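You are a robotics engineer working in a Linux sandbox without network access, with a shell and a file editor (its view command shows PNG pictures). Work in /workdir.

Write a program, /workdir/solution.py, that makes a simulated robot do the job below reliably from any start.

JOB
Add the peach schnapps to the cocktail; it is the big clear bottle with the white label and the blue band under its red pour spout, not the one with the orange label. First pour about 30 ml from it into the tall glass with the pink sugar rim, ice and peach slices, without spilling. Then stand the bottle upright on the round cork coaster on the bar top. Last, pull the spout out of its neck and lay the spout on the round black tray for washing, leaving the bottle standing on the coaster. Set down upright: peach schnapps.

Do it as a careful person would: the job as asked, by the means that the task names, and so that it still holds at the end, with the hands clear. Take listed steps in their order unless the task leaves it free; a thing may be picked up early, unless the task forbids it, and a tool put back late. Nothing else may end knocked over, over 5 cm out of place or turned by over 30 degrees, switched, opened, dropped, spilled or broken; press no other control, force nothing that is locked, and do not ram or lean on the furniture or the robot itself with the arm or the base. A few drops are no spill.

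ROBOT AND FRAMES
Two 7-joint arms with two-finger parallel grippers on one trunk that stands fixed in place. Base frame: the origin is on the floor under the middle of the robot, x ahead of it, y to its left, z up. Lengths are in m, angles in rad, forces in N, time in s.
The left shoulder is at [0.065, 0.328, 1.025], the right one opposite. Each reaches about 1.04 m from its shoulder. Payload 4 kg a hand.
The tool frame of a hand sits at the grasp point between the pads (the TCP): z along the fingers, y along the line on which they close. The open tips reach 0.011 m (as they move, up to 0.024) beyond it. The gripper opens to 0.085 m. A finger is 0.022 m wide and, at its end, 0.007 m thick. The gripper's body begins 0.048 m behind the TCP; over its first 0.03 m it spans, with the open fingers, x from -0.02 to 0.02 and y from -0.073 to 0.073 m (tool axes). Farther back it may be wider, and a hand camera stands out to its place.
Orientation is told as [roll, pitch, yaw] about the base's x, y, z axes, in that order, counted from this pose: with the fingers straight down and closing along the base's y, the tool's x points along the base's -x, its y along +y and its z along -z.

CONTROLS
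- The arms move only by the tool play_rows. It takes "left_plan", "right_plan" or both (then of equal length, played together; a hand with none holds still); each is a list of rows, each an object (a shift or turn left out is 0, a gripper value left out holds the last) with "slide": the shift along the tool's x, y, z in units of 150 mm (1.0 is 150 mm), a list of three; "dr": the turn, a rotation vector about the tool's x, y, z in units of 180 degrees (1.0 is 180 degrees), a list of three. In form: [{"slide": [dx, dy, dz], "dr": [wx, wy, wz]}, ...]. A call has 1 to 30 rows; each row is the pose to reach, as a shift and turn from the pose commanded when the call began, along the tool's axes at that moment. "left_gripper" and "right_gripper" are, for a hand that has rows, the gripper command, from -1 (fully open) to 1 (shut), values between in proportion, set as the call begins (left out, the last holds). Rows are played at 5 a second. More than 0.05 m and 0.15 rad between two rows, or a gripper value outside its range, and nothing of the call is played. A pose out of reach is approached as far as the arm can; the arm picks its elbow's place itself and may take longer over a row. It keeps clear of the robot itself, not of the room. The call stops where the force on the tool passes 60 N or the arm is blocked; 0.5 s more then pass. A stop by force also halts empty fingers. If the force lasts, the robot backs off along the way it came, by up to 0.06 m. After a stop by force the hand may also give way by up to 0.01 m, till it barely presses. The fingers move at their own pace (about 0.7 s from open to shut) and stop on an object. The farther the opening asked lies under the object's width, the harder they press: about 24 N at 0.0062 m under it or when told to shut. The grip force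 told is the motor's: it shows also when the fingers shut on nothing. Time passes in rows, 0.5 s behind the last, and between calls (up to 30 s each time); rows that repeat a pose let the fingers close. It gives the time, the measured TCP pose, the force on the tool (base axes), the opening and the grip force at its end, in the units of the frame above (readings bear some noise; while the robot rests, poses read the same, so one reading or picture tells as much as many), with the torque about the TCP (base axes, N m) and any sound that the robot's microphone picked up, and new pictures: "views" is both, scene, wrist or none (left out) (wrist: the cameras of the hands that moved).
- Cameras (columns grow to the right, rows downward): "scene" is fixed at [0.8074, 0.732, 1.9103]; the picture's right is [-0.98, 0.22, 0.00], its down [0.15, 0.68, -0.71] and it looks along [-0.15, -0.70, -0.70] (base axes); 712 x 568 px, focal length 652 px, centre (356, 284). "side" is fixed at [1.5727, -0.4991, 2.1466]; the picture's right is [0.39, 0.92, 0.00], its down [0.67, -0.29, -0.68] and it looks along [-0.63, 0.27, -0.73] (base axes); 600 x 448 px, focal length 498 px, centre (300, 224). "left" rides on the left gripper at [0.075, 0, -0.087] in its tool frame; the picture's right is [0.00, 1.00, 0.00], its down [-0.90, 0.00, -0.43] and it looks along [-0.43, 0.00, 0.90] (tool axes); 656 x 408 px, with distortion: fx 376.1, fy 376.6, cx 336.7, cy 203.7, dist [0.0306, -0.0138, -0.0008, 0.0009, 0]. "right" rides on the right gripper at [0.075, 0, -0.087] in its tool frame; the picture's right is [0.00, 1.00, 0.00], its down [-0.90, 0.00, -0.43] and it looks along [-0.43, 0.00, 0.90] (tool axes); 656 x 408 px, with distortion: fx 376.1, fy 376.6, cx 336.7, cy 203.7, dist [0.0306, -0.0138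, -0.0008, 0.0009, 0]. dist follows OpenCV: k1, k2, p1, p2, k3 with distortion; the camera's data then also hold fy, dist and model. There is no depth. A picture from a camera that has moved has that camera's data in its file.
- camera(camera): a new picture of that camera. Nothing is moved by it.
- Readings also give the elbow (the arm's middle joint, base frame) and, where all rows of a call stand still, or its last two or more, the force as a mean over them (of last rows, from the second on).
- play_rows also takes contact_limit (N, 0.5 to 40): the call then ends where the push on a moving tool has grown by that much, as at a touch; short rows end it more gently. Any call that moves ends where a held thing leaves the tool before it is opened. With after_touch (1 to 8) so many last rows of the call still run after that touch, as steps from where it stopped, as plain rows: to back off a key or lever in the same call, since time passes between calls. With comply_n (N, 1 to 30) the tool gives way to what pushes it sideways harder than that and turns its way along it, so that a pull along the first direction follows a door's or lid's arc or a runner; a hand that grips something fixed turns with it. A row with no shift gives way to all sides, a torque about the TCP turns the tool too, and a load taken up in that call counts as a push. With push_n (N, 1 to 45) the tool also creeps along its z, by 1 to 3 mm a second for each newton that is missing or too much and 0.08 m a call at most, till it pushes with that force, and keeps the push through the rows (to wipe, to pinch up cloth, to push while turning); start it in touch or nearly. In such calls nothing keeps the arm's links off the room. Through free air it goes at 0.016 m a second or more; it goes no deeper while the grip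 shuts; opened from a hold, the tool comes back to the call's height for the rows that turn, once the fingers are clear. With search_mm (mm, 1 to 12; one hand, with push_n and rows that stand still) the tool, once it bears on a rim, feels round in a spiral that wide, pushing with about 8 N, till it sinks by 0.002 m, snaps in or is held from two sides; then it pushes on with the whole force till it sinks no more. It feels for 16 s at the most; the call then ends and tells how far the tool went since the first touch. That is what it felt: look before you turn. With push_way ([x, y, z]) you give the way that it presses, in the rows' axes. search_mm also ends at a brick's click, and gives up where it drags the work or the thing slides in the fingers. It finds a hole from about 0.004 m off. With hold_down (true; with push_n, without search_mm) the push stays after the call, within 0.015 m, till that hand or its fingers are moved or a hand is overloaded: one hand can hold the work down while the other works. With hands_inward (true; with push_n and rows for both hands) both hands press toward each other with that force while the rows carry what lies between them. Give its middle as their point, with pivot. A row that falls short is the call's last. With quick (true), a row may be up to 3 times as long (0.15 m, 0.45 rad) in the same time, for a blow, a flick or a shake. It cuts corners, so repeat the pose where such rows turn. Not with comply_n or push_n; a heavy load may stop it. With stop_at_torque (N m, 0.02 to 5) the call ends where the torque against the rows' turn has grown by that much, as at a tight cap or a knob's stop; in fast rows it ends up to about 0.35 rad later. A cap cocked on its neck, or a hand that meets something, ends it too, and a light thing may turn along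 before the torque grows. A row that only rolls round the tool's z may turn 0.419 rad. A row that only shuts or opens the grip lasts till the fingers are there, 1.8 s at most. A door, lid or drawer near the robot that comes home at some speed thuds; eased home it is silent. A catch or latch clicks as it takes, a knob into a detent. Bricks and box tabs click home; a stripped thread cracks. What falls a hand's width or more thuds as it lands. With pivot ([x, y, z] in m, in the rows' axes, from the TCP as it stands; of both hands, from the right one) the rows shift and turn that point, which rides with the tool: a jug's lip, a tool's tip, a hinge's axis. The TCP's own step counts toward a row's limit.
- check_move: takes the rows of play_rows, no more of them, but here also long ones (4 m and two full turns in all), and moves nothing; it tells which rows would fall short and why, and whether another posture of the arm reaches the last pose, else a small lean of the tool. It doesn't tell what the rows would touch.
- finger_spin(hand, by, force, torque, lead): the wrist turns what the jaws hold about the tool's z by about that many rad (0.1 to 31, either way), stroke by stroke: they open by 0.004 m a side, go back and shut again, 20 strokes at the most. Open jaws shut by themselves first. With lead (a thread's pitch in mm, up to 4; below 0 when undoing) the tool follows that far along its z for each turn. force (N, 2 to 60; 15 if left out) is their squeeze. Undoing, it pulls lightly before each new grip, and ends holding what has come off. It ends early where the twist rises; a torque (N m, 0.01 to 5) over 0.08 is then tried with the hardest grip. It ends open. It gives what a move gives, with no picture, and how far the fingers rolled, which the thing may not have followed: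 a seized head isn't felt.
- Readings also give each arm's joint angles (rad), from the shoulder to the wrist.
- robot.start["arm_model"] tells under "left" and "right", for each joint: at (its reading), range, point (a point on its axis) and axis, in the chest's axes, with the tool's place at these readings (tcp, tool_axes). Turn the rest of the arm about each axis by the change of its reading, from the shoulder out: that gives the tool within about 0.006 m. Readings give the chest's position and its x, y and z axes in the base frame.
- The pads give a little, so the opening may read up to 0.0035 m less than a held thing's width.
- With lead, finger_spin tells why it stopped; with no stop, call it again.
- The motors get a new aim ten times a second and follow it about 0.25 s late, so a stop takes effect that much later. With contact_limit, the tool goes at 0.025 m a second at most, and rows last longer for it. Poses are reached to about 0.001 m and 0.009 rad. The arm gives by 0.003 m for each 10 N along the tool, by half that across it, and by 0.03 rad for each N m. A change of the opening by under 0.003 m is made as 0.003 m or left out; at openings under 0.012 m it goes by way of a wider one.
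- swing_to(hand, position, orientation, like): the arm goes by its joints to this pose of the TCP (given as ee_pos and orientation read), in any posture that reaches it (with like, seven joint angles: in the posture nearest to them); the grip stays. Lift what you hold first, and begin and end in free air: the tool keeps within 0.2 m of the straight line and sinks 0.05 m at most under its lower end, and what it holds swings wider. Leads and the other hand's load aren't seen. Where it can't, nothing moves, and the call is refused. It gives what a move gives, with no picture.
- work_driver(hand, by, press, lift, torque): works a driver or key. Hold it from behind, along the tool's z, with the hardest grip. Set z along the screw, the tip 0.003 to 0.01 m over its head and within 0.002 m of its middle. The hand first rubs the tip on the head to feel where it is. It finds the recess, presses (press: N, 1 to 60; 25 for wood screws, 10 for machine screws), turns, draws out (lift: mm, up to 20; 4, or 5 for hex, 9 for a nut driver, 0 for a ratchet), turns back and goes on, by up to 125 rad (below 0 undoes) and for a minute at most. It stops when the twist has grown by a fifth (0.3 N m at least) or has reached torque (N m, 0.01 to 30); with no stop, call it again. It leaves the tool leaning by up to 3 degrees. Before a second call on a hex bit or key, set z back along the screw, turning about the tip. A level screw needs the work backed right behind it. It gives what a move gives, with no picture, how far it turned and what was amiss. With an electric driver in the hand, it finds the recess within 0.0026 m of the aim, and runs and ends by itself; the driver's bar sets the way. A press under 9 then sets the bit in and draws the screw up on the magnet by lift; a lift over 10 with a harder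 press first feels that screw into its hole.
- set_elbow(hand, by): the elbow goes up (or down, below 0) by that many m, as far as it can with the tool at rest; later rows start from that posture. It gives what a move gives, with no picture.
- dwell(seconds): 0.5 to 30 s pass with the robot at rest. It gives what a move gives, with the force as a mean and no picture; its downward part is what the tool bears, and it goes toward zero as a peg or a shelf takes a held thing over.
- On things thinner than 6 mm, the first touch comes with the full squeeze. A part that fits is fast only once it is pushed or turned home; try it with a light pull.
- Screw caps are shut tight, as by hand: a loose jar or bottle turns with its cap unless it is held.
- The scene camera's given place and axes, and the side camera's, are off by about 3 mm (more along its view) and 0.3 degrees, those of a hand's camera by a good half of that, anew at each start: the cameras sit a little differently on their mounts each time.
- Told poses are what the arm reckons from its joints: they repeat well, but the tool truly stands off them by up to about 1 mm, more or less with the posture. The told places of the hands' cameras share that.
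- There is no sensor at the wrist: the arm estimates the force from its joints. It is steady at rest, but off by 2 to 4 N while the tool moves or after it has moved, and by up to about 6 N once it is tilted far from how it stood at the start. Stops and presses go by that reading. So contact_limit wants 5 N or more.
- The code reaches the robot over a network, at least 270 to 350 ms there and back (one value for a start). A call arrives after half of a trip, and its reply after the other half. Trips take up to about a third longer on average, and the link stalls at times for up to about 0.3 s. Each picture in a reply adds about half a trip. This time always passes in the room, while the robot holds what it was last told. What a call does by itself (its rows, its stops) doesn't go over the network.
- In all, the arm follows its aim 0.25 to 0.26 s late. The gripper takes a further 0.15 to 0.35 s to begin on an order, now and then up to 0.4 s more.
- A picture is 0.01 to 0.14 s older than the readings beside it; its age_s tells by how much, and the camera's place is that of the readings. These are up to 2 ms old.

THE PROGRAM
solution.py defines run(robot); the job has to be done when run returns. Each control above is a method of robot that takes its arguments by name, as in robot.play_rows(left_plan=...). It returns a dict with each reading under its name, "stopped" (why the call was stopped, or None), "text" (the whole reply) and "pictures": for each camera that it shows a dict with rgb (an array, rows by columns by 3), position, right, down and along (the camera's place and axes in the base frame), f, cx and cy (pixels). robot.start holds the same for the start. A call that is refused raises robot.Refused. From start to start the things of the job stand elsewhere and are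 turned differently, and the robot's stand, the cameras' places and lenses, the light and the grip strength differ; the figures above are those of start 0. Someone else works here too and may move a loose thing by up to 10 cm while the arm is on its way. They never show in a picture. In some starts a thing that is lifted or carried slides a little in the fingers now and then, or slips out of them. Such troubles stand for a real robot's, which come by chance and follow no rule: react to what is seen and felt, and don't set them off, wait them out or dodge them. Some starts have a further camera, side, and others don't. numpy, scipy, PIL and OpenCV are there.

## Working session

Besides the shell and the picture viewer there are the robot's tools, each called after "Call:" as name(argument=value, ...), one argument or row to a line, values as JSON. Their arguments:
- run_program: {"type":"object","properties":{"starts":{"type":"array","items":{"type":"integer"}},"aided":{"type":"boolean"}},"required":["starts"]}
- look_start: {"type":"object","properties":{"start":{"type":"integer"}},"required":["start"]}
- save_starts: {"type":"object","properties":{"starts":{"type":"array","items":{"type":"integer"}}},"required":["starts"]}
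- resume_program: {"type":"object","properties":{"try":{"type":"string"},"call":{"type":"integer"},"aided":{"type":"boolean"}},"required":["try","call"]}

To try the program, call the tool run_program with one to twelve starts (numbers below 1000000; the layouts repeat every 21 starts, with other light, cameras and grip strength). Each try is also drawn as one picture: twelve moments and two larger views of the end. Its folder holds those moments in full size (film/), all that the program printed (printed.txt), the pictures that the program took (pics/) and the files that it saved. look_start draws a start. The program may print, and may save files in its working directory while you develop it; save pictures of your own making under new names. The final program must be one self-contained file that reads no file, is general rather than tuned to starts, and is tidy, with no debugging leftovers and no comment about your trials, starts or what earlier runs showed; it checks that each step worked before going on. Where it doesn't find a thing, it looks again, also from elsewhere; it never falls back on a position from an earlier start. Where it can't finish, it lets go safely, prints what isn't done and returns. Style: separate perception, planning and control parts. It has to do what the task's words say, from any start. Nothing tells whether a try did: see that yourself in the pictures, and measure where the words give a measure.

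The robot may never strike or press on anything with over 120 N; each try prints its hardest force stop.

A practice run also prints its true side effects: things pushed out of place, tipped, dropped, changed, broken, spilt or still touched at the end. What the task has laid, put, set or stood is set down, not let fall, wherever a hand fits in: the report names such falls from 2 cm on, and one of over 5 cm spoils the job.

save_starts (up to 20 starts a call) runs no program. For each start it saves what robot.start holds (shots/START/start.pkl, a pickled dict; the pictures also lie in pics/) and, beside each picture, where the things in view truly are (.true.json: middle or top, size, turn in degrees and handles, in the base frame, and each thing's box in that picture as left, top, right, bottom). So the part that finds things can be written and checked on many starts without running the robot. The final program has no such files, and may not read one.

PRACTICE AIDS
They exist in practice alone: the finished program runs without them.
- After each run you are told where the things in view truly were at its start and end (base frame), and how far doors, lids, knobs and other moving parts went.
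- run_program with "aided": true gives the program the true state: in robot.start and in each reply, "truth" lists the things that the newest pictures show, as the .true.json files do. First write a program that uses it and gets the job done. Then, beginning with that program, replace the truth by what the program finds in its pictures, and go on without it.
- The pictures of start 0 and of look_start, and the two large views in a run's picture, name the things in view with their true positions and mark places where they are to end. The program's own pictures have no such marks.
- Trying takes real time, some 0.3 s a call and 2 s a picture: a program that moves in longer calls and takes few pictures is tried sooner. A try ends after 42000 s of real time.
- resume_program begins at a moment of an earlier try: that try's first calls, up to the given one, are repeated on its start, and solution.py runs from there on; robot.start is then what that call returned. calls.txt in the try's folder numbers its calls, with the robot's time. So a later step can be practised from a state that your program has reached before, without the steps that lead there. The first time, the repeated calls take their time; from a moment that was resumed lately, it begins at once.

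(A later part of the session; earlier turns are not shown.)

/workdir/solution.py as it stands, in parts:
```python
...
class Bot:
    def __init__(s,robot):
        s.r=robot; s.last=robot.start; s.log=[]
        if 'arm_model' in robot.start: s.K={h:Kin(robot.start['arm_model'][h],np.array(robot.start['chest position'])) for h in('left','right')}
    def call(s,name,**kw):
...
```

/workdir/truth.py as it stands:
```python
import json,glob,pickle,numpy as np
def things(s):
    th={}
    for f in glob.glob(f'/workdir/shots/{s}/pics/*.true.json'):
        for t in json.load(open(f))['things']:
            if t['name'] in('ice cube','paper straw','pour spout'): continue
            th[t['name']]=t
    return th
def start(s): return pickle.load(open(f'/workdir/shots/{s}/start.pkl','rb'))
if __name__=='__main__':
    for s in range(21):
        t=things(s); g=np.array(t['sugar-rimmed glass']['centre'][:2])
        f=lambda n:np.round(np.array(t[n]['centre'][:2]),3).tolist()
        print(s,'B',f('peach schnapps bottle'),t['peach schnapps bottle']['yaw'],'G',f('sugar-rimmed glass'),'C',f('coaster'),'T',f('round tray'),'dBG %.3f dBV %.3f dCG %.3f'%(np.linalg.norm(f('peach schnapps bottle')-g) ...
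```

```bash
cd /workdir; mkdir -p src
cat > src/0_head.py <<'E'
"""Pour 30 ml of peach schnapps, stand the bottle on the coaster, lay its spout on the tray.

The left hand turns, pours and holds the bottle; the right hand watches with its
camera, then pulls the spout.  Parts: geometry, perception, planning, control, job.
"""
import warnings
from dataclasses import dataclass
from functools import cached_property

import cv2
import numpy as np
from scipy.spatial.transform import Rotation

# =============================================================================
# Geometry and the sizes of the things (m; heights count from a thing's foot)
# =============================================================================

UP = np.array([0.0, 0.0, 1.0])
TOOL_DOWN = np.diag([-1.0, 1.0, -1.0])          # tool axes at orientation [0, 0, 0]
CAMERA_IN_TOOL = np.array([0.075, 0.0, -0.087])
CAMERA_DIP = 0.445                              # the hand camera looks this far under the tool's z

# The bottle's own frame: z along its axis, x the way that the spout bends.
BODY_RADIUS = 0.0383
BAND_RADIUS, BAND_LOW, BAND_HIGH = 0.0138, 0.2335, 0.2725
COLLAR_RADIUS, COLLAR_LOW, COLLAR_HIGH = 0.015, 0.2915, 0.2955
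PLUG_END = 0.271
NOZZLE = np.array([[0.0, 0.299, 0.0102], [0.0, 0.306, 0.0097], [0.0008, 0.316, 0.0085],
                   [0.0027, 0.324, 0.0070], [0.0060, 0.3315, 0.0053],
                   [0.0110, 0.3395, 0.0030]])   # x, z, radius
TIP = np.array([NOZZLE[-1, 0], 0.0, NOZZLE[-1, 1]])
RIM_RADIUS, RIM_LOW, RIM_HIGH = 0.0395, 0.205, 0.226
COASTER_RADIUS, COASTER_HEIGHT = 0.05, 0.006
TRAY_RADIUS, TRAY_HEIGHT, TRAY_FLOOR = 0.175, 0.024, 0.004


def unit(v):
    v = np.asarray(v, float)
    return v / np.maximum(np.linalg.norm(v, axis=-1, keepdims=True), 1e-9)


def wrap(angle):
    return (angle + np.pi) % (2 * np.pi) - np.pi


def heading(azimuth):
    """Level unit vector(s) at the azimuth."""
    return np.stack([np.cos(azimuth), np.sin(azimuth), 0.0 * azimuth], -1)


def azimuth_of(v):
    return float(np.arctan2(v[1], v[0]))


def level_distance(a, b):
    return float(np.hypot(a[0] - b[0], a[1] - b[1]))


def turn(axis, angle):
    """Rotation matrix about a unit axis."""
    x, y, z = axis
    c, s = np.cos(angle), np.sin(angle)
    k = 1 - c
    return np.array([[c + x * x * k, x * y * k - z * s, x * z * k + y * s],
                     [y * x * k + z * s, c + y * y * k, y * z * k - x * s],
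                     [z * x * k - y * s, z * y * k + x * s, c + z * z * k]])


def ramp(x, zero, one):
    return np.clip((x - zero) / (one - zero), 0.0, 1.0)


@dataclass(frozen=True)
class Pose:
    p: np.ndarray
    R: np.ndarray

    def __mul__(self, other):
        return Pose(self.place(other.p), self.R @ other.R)

    def place(self, points):
        return self.p + np.asarray(points, float) @ self.R.T

    def inverse(self):
        return Pose(-self.R.T @ self.p, self.R.T)

    def shifted(self, by):
        return Pose(self.p + by, self.R)

    def backed(self, by):
        """Drawn back along its own z."""
        return self.shifted(-by * self.R[:, 2])

    def turn_to(self, other):
        return Rotation.from_matrix(self.R.T @ other.R).as_rotvec()

    def path_to(self, other, step, step_turn):
        """Evenly spaced poses on the straight way to the other pose, which is the last."""
        shift, spin = other.p - self.p, self.turn_to(other)
        n = int(np.ceil(max(np.linalg.norm(shift) / step, np.linalg.norm(spin) / step_turn, 1)))
        return [Pose(self.p + shift * k / n, self.R @ Rotation.from_rotvec(spin * k / n).as_matrix())
                for k in range(1, n + 1)]


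def upright(foot, yaw=0.0):
    return Pose(np.asarray(foot, float), turn(UP, yaw))


def tool_pose(point, azimuth, pitch=0.0):
    """The tool at the point, camera on top, pointing at the azimuth and down by pitch."""
    z = heading(azimuth) * np.cos(pitch) - UP * np.sin(pitch)
    y = heading(azimuth - np.pi / 2)
    return Pose(np.asarray(point, float), np.c_[np.cross(y, z), y, z])


def looking_pose(eye, target):
    """The tool pose whose camera stands at eye and looks at the target."""
    way = unit(target - eye)
    pose = tool_pose(eye, azimuth_of(way), np.arcsin(-way[2]) - CAMERA_DIP)
    return pose.shifted(-pose.R @ CAMERA_IN_TOOL)


E
cat > src/1_percept.py <<'E'
# =============================================================================
# Perception
# =============================================================================

class View:
    """One picture with its camera, and the colour maps that are drawn from it."""

    def __init__(self, picture):
        self.rgb = np.asarray(picture["rgb"], np.float32)
        self.eye = np.array(picture["position"], float)
        self.axes = np.array([picture["right"], picture["down"], picture["along"]], float)
        self.focal = np.array([picture["f"], picture.get("fy", picture["f"])], float)
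        self.centre = np.array([picture["cx"], picture["cy"]], float) - 0.5
        self.dist = np.array(picture.get("dist", np.zeros(5)), float)

    def project(self, points):
        local = (np.asarray(points, float) - self.eye) @ self.axes.T
        depth = np.maximum(local[..., 2], 1e-4)
        x, y = np.clip(local[..., 0] / depth, -1.5, 1.5), np.clip(local[..., 1] / depth, -1.5, 1.5)
        k1, k2, p1, p2, k3 = self.dist
        r2 = x * x + y * y
        gain = 1 + r2 * (k1 + r2 * (k2 + r2 * k3))
        xy = np.stack([x * gain + 2 * p1 * x * y + p2 * (r2 + 2 * x * x),
                       y * gain + p1 * (r2 + 2 * y * y) + 2 * p2 * x * y], -1)
        return xy * self.focal + self.centre

    def holds(self, pixels):
        height, width = self.rgb.shape[:2]
        return ((pixels >= 1) & (pixels <= [width - 2, height - 2])).all(-1)

    @staticmethod
    def sample(image, pixels):
        """The image's values at a two-dimensional array of pixel places."""
        return cv2.remap(image, pixels.astype(np.float32), None, cv2.INTER_LINEAR,
                         borderMode=cv2.BORDER_REPLICATE)

    @cached_property
    def contrasts(self):
        """Per colour a linear map in which its things are brighter than their surroundings."""
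        r, g, b = cv2.split(cv2.GaussianBlur(self.rgb, (0, 0), 0.7))
        return {"red": (r - 2 * g + b) / 35, "blue": (b - r) / 14,
                "pink": cv2.GaussianBlur(r - 2 * g + b, (0, 0), 1.0) / 8,
                "cork": cv2.GaussianBlur(r - b, (0, 0), 0.8) / 18, "black": -g / 30}

    @cached_property
    def likeness(self):
        """Per colour a map of 0 to 1: how well each pixel matches it."""
        r, g, b = cv2.split(cv2.GaussianBlur(self.rgb, (0, 0), 1.2) + 4)
        u, v = np.log(r / g), np.log(b / g)
        light = (r + g + b) / (3 * np.percentile(g, 90))
        maps = {
            "red": ramp(u, 0.5, 0.75) * ramp(v + 0.6 * u, 0.0, 0.15) * ramp(r, 70, 100),
            "orange": ramp(u, 0.35, 0.5) * ramp(-v - 0.5 * u, 0.05, 0.2) * ramp(r, 70, 100),
            "blue": ramp(v - u, 0.12, 0.28) * ramp(v, 0.0, 0.08) * ramp(b, 35, 50),
            "pink": (ramp(u + v, 0.0, 0.08) * ramp(u, 0.1, 0.18) * ramp(u, 0.65, 0.5)
                     * ramp(light, 0.42, 0.55)),
            "cork": (ramp(u - v, 0.33, 0.45) * ramp(u - v, 1.1, 0.9) * ramp(u + v, 0.08, 0.0)
                     * ramp(light, 0.4, 0.55)),
            "black": ramp(np.abs(u - v), 0.32, 0.22) * ramp(light, 0.75, 0.6),
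        }
        return {name: m.astype(np.float32) for name, m in maps.items()}


# An outline is a list of (colour, points, outward normals) in the thing's frame, as seen from eye.

def ring(radius, height, count):
    return radius * heading(np.arange(count) * 2 * np.pi / count) + height * UP


def tube_sides(colour, centres, radii, eye):
    side = unit(np.cross(np.gradient(centres, axis=0), centres - eye))
    return [(colour, centres + s * side * np.reshape(radii, (-1, 1)), s * side) for s in (1, -1)]


def cylinder_sides(colour, radius, low, high, count, eye):
    return tube_sides(colour, np.linspace(low, high, count)[:, None] * UP, radius, eye)


def arc_facing(way, radius, height, half_angle, count):
    spokes = heading(azimuth_of(way) + np.linspace(-half_angle, half_angle, count))
    return radius * spokes + height * UP, spokes


def disc_edge(colour, radius, low, high, count, eye):
    """Edge of a flat round thing: the far half of its facing side, the near half of the other."""
    near, far = (low, high) if eye[2] > high else (high, low)
    return [(colour, *arc_facing(eye, radius, near, 1.5, count)),
            (colour, *arc_facing(-eye, radius, far, 1.5, count))]


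def band_outline(eye):
    parts = cylinder_sides("blue", BAND_RADIUS, BAND_LOW + 0.003, BAND_HIGH - 0.004, 9, eye)
    for height, way in ((BAND_LOW, -UP), (BAND_HIGH, UP)):
        points, _ = arc_facing(eye, BAND_RADIUS, height, 0.9, 7)
        parts.append(("blue", points, np.tile(way, (7, 1))))
    return parts


def spout_outline(eye):
    z = np.linspace(0.303, 0.3375, 12)
    x, radii = (np.interp(z, NOZZLE[:, 1], NOZZLE[:, k]) for k in (0, 2))
    parts = tube_sides("red", np.c_[x, 0 * z, z], radii, eye)
    parts.append(("red", np.tile(TIP + [0.0005, 0, 0.0008], (2, 1)), np.tile([0.57, 0, 0.82], (2, 1))))
    for side in (1, -1):
        way = turn(UP, side * 1.3) @ eye
        parts.append(("red", *arc_facing(way, COLLAR_RADIUS, (COLLAR_LOW + COLLAR_HIGH) / 2, 0.35, 4)))
    return parts


def bottle_outline(eye):
    return band_outline(eye) + spout_outline(eye)


def glass_outline(eye):
    near, _ = arc_facing(eye, RIM_RADIUS, RIM_LOW, 1.1, 12)
    return cylinder_sides("pink", RIM_RADIUS, RIM_LOW + 0.004, RIM_HIGH, 6, eye) + [
        ("pink", near, np.tile(-UP, (12, 1))),
        ("pink", *arc_facing(-eye, RIM_RADIUS, RIM_HIGH, 1.4, 16))]


def coaster_outline(eye):
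    return disc_edge("cork", COASTER_RADIUS, 0.001, COASTER_HEIGHT, 18, eye)


def tray_outline(eye):
    return disc_edge("black", TRAY_RADIUS, TRAY_HEIGHT - 0.006, TRAY_HEIGHT, 24, eye)


@dataclass
class Fit:
    pose: Pose
    values: np.ndarray
    support: list       # per view, the share of the outline that lies on edges of its colours

    @property
    def best(self):
        return max(self.support)


def find_edges(view, pose, outline, shift, reach):
    """Look across the outline for the steps in colour; gives points, image normals, offsets, weights."""
    found = []
    steps = np.linspace(-1, 1, 33)
    for colour, points, normals in outline(pose.inverse().place(view.eye)):
        pixels = view.project(pose.place(points))
        across = unit(view.project(pose.place(points + 0.001 * normals)) - pixels)
        scale = view.focal[0] / np.linalg.norm(pose.place(points[0]) - view.eye)
        offsets = steps * max(reach * scale, 3.5)
        gap = max(1.5, 0.3 * reach * scale)
        line = (pixels + shift)[:, None] + across[:, None] * offsets[:, None]
        image = view.contrasts[colour]
        drop = view.sample(image, line - gap * across[:, None]) - view.sample(image, line + gap * across[:, None])
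        drop *= view.holds(line)
        weighed = np.maximum(drop, 0) * (1 - 0.4 * steps ** 2)
        peak = weighed.argmax(1)
        crest = np.maximum(drop - 0.6 * drop[np.arange(len(peak)), peak][:, None], 0)
        crest *= np.abs(offsets - offsets[peak][:, None]) <= 1.5 * gap
        offset = (crest * offsets).sum(1) / np.maximum(crest.sum(1), 1e-6)
        inner = pixels + shift + across * (offset - gap - 1)[:, None]
        weight = ramp(weighed.max(1), 0.6, 1.2) * ramp(view.sample(view.likeness[colour], inner[None])[0], 0.05, 0.3)
        found.append((points, across, offset, weight))
    return [np.concatenate(column) for column in zip(*found)]


def fit_outline(views, outline, pose_of, start, spread, reaches=(0.012, 0.008, 0.005, 0.003, 0.002)):
    """Fit pose_of(values) so that the outline lies on edges in the views.

    spread tells how far each value may stray from start.  Each view may shift a
    little in its picture, since its camera's given place is not exact.
    """
    start, spread = np.array(start, float), np.array(spread, float)
    n = len(start)
    ranges = [np.linalg.norm(pose_of(start).place(outline(UP + 1)[0][1][0]) - v.eye) for v in views]
    slack = [v.focal[0] * np.hypot(0.0015 / r, 0.004 * r + 0.002) for v, r in zip(views, ranges)]
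    sigma = np.r_[spread, np.repeat(slack, 2)]
    change = np.zeros(len(sigma))
    for reach in reaches:
        values = start + change[:n]
        pose = pose_of(values)
        nudged = [pose_of(values + 1e-4 * e) for e in np.eye(n)]
        rows, offsets, weights, limits = [], [], [], []
        for k, view in enumerate(views):
            own = slice(n + 2 * k, n + 2 * k + 2)
            points, across, offset, weight = find_edges(view, pose, outline, change[own], reach)
            pixels = view.project(pose.place(points))
            row = np.zeros((len(points), len(sigma)))
            for i, other in enumerate(nudged):
                row[:, i] = ((view.project(other.place(points)) - pixels) * across).sum(1) / 1e-4
            row[:, own] = across
            rows.append(row)
            offsets.append(offset)
            weights.append(weight)
            limits.append(np.full(len(points), 0.8 + 0.25 * reach * view.focal[0] / ranges[k]))
        jacobian, offset, weight, limit = map(np.concatenate, (rows, offsets, weights, limits))
        step = np.zeros(len(sigma))
        for softness in (4, 2, 1, 1):
            trust = weight / (1 + ((offset - jacobian @ step) / (softness * limit)) ** 2) / (2 * limit) ** 2
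            step = np.linalg.solve(jacobian.T @ (jacobian * trust[:, None]) + np.diag(sigma ** -2),
                                   jacobian.T @ (trust * offset) - change / sigma ** 2)
        change += step
    agreement = weight * np.exp(-0.5 * ((offset - jacobian @ step) / limit) ** 2)
    values = start + change[:n]
    return Fit(pose_of(values), values, [float(a.mean()) for a in np.split(agreement, len(views))])


def colour_share(view, colour, feet, points):
    """For each foot, how much of the points about it shows the colour."""
    image, total = view.likeness[colour], np.zeros(len(feet), np.float32)
    for first in range(0, len(feet), 20000):
        pixels = view.project(feet[first:first + 20000, None] + np.asarray(points))
        total[first:first + 20000] = (view.sample(image, pixels) * view.holds(pixels)).mean(1)
    return total


def bottle_vote(view, feet):
    return np.sqrt(colour_share(view, "blue", feet, [0.24 * UP, 0.25 * UP])
                   * colour_share(view, "red", feet, [0.298 * UP, 0.312 * UP]))


def other_bottle_vote(view, feet):
    return np.sqrt(colour_share(view, "orange", feet, [0.235 * UP, 0.245 * UP])
                   * colour_share(view, "orange", feet, [0.295 * UP, 0.308 * UP]))


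def ring_vote(colour, inside, outside):
    return lambda view, feet: np.maximum(
        colour_share(view, colour, feet, inside) - colour_share(view, colour, feet, outside), 0)


@dataclass(frozen=True)
class RoundThing:
    name: str
    vote: object
    outline: object
    grid: float


GLASS = RoundThing("glass", ring_vote("pink", ring(0.036, 0.218, 12), np.r_[
    ring(0.07, 0.23, 8), [0.15 * UP, 0.17 * UP]]), glass_outline, 0.006)
COASTER = RoundThing("coaster", ring_vote("cork", np.r_[ring(0.04, 0.006, 10), ring(0.015, 0.006, 3)],
                                          ring(0.064, 0.0, 10)), coaster_outline, 0.008)
TRAY = RoundThing("tray", ring_vote("black", np.r_[ring(0.16, 0.012, 16), ring(0.08, 0.004, 6)],
                                    ring(0.2, 0.012, 16)), tray_outline, 0.012)


def search_grid(heights, step, near=None, within=0.16):
    """Places for a thing's foot: all that the arms reach, or those about a place."""
    low, high = ([0.25, -0.7], [1.3, 0.7]) if near is None else (near[:2] - within, near[:2] + within)
    axes = [np.arange(a, b, step) for a, b in zip(low, high)] + [np.atleast_1d(heights)]
    return np.stack(np.meshgrid(*axes, indexing="ij"), -1).reshape(-1, 3)


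def best_places(views, vote, feet, count=3):
    """The feet with the most votes, well apart from each other, each with its votes."""
    votes = sum(vote(view, feet) for view in views)
    places = []
    while len(places) < count and votes.max() > 0.2:
        top = votes.max()
        close = np.linalg.norm(feet - feet[votes.argmax()], axis=1)
        crest = (close < 0.025) & (votes > 0.85 * top)
        places.append((np.average(feet[crest], 0, votes[crest]), float(top)))
        votes = votes * (close > 0.04)
    return places


def find_round(thing, views, bar, near=None):
    """The foot of the glass, coaster or tray on the bar top, or None."""
    fits = [(fit_outline(views, thing.outline, upright, foot, [0.02, 0.02, 0.002]), votes)
            for foot, votes in best_places(views, thing.vote, search_grid(bar, thing.grid, near))]
    fits = [(fit, votes) for fit, votes in fits if fit.best > 0.3]
    if not fits:
        return None
    fit, _ = max(fits, key=lambda f: sum(f[0].support) + f[1])
    return np.r_[fit.pose.p[:2], bar]


def find_other_bottle(views, bar):
    """The foot of the bottle with the orange neck, or None."""
    places = best_places(views, other_bottle_vote, search_grid(bar, 0.006), 1)
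    return places[0][0] if places and places[0][1] > 0.8 else None


def fit_standing_bottle(views, foot, height_spread, yaw=None):
    """Fit x, y, z and yaw of the upright bottle from a rough foot."""
    def pose_of(v):
        return upright(v[:3], v[3])
    rough = fit_outline(views, bottle_outline, pose_of, np.r_[foot, yaw or 0.0],
                        [0.02, 0.02, height_spread, 1e-3], (0.012, 0.008, 0.005))
    yaws = np.arange(6) * np.pi / 3 if yaw is None else [yaw]
    fits = [fit_outline(views, bottle_outline, pose_of, np.r_[rough.pose.p, y],
                        [0.02, 0.02, height_spread, 1.0], (0.006, 0.004, 0.003, 0.002, 0.0015)) for y in yaws]
    return max(fits, key=lambda f: sum(f.support))


def find_bottle(views, bar=None, near=None):
    """The pose of the standing schnapps bottle, or None; the bar's height may be unknown."""
    heights = np.arange(0.7, 1.1, 0.012) if bar is None else bar
    feet = search_grid(heights, 0.009 if bar is None else 0.004, near)
    fits = [fit_standing_bottle(views, foot, 0.03 if bar is None else 0.002)
            for foot, _ in best_places(views, bottle_vote, feet, 2)]
    fits = [fit for fit in fits if fit.best > 0.4]
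    return max(fits, key=lambda f: sum(f.support)).pose if fits else None


E
cat > tp.py <<'E'
import sys,time
exec(open('src/0_head.py').read()+open('src/1_percept.py').read())
from truth import *
np.set_printoptions(precision=1,suppress=True,linewidth=200)
cams=sys.argv[1].split(',')
for s in map(int,sys.argv[2:]):
    st=start(s); t=things(s); g=lambda n:np.r_[t[n]['centre'][:2],0.945]
    V=[View(st['pictures'][k]) for k in cams]; t0=time.time()
    b=find_bottle(V,None if 'side' in cams else 0.945); t1=time.time()
    e=lambda p,n: None if p is None else ((p-g(n))*1000)[:2]
    print(s,None if b is None else ((b.p-g('peach schnapps bottle'))*1000,round(np.degrees(wrap(azimuth_of(b.R[:,0])-np.radians(t['peach schnapps bottle']['yaw']))))),
      'G',e(find_round(GLASS,V,0.945),'sugar-rimmed glass'),'C',e(find_round(COASTER,V,0.945),'coaster'),'T',e(find_round(TRAY,V,0.945),'round tray'),'V',e(find_other_bottle(V,0.945),'peach vodka bottle'),'%.1f %.1f'%(t1-t0,time.time()-t1))
E
python3 tp.py scene,side $(seq 0 19) | sed 's/array//g'
```

```text
0 (([7. , 4.3, 4.4]), -11) G [5.6 1.8] C [2.4 0.1] T [-3.5  7.9] V [9.2 1.7] 1.3 0.6
1 (([ 9.2, 13.8,  9.9]), 2) G [-0.9 -0.1] C [-3.8 -4.7] T [-3.3 -0.8] V [0.7 1.9] 1.3 0.5
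2 (([-0.4,  4.7,  6.1]), 13) G [-1.3  3.5] C [-3.1  5.1] T [ 0.6 12.5] V [ 0.9 -3.3] 1.1 0.5
3 (([2.1, 4.5, 3.9]), -15) G [2.1 6.2] C [1.8 4. ] T [0.7 7.7] V [ 4.9 -0.1] 1.1 0.5
4 (([-2.8, -2.3, -4.3]), -25) G [-0.3 -0.1] C [-2.6 -0.2] T [-3.8  4.2] V [-2.3 -8.2] 1.2 0.5
5 (([3.6, 5.1, 5.1]), 3) G [4.3 7.5] C [3.4 5.9] T [3.  6.2] V [-0.9 -4. ] 1.2 0.5
6 (([ 4.6, -1.1, 10.3]), -29) G [ 2.6 -0.9] C [ 2.5 -4.4] T [-2.1  3. ] V [5.  0.9] 1.2 0.5
7 (([ 6.2,  0.9, 11. ]), 6) G [-1.7 -2.3] C [-7.2 -4.6] T [-8.4  0.2] V [2.6 1.6] 1.1 0.5
8 (([ 1.8, -1.7, 10.2]), 0) G [0.8 0.3] C [ 1.7 -3.6] T [-3.2 -0.1] V [-1.5 -3.4] 1.2 0.5
9 (([ 3.8, -4.1,  7.6]), 6) G [ 2.5 -6.7] C [ 1.8 -8.4] T [-1.  -3.5] V [ 3.  -9.1] 1.1 0.5
10 (([-2.8,  3.1,  1.7]), -12) G [-1.4  4.7] C [-3.2  4.2] T [0.5 3. ] V [-0.3  0.5] 1.1 0.6
11 (([10.9,  2.6,  5. ]), -1) G [8. 3.] C [ 6.6 -1.1] T [3.9 2.4] V [ 4.9 -3.6] 1.1 0.5
12 (([10.3, 13.4, 10.8]), 1) G [ 2.  -5.2] C [ 1.8 -9.1] T [ 1.6 -5.3] V [4. 2.] 1.2 0.5
13 (([-0.7,  2. , -0.8]), -3) G [-0.9  2.8] C [-0.3  0.4] T [-0.6  5.6] V [-1.1 -5.9] 1.1 0.5
14 (([-1.2,  1. ,  3.5]), -17) G [-1.9  1.3] C [-3.1 -0.2] T [-6.4  7.1] V [-0.4 10. ] 1.1 0.5
15 (([ 4.9, -5.6,  7.9]), 0) G [ 1.7 -4.9] C [ 0.  -7.9] T [-0.1  0.6] V [ 6.3 -6.1] 1.1 0.5
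16 (([ 3. , -6.6,  8.3]), -9) G [-0.4 -6.9] C [-3.4 -8.7] T [-2.7  0.2] V [ -0.9 -14. ] 1.1 0.5
17 (([ 1.7, -0.9,  1.9]), -18) G [ 0.6 -2.5] C [-0.9 -5.3] T [-3.2 -2.4] V [ 1.  -0.2] 1.1 0.5
18 (([2.9, 1. , 4.4]), 11) G [1.1 1. ] C [ 0.5 -2.6] T [-5.3  2.6] V [2.8 5.2] 1.4 0.6
19 (([-1.7,  3.7,  2.1]), -6) G [-2.2  2.1] C [-4.3  2.8] T [-3.7  7.7] V [ 1.1 -1. ] 1.4 0.5
```

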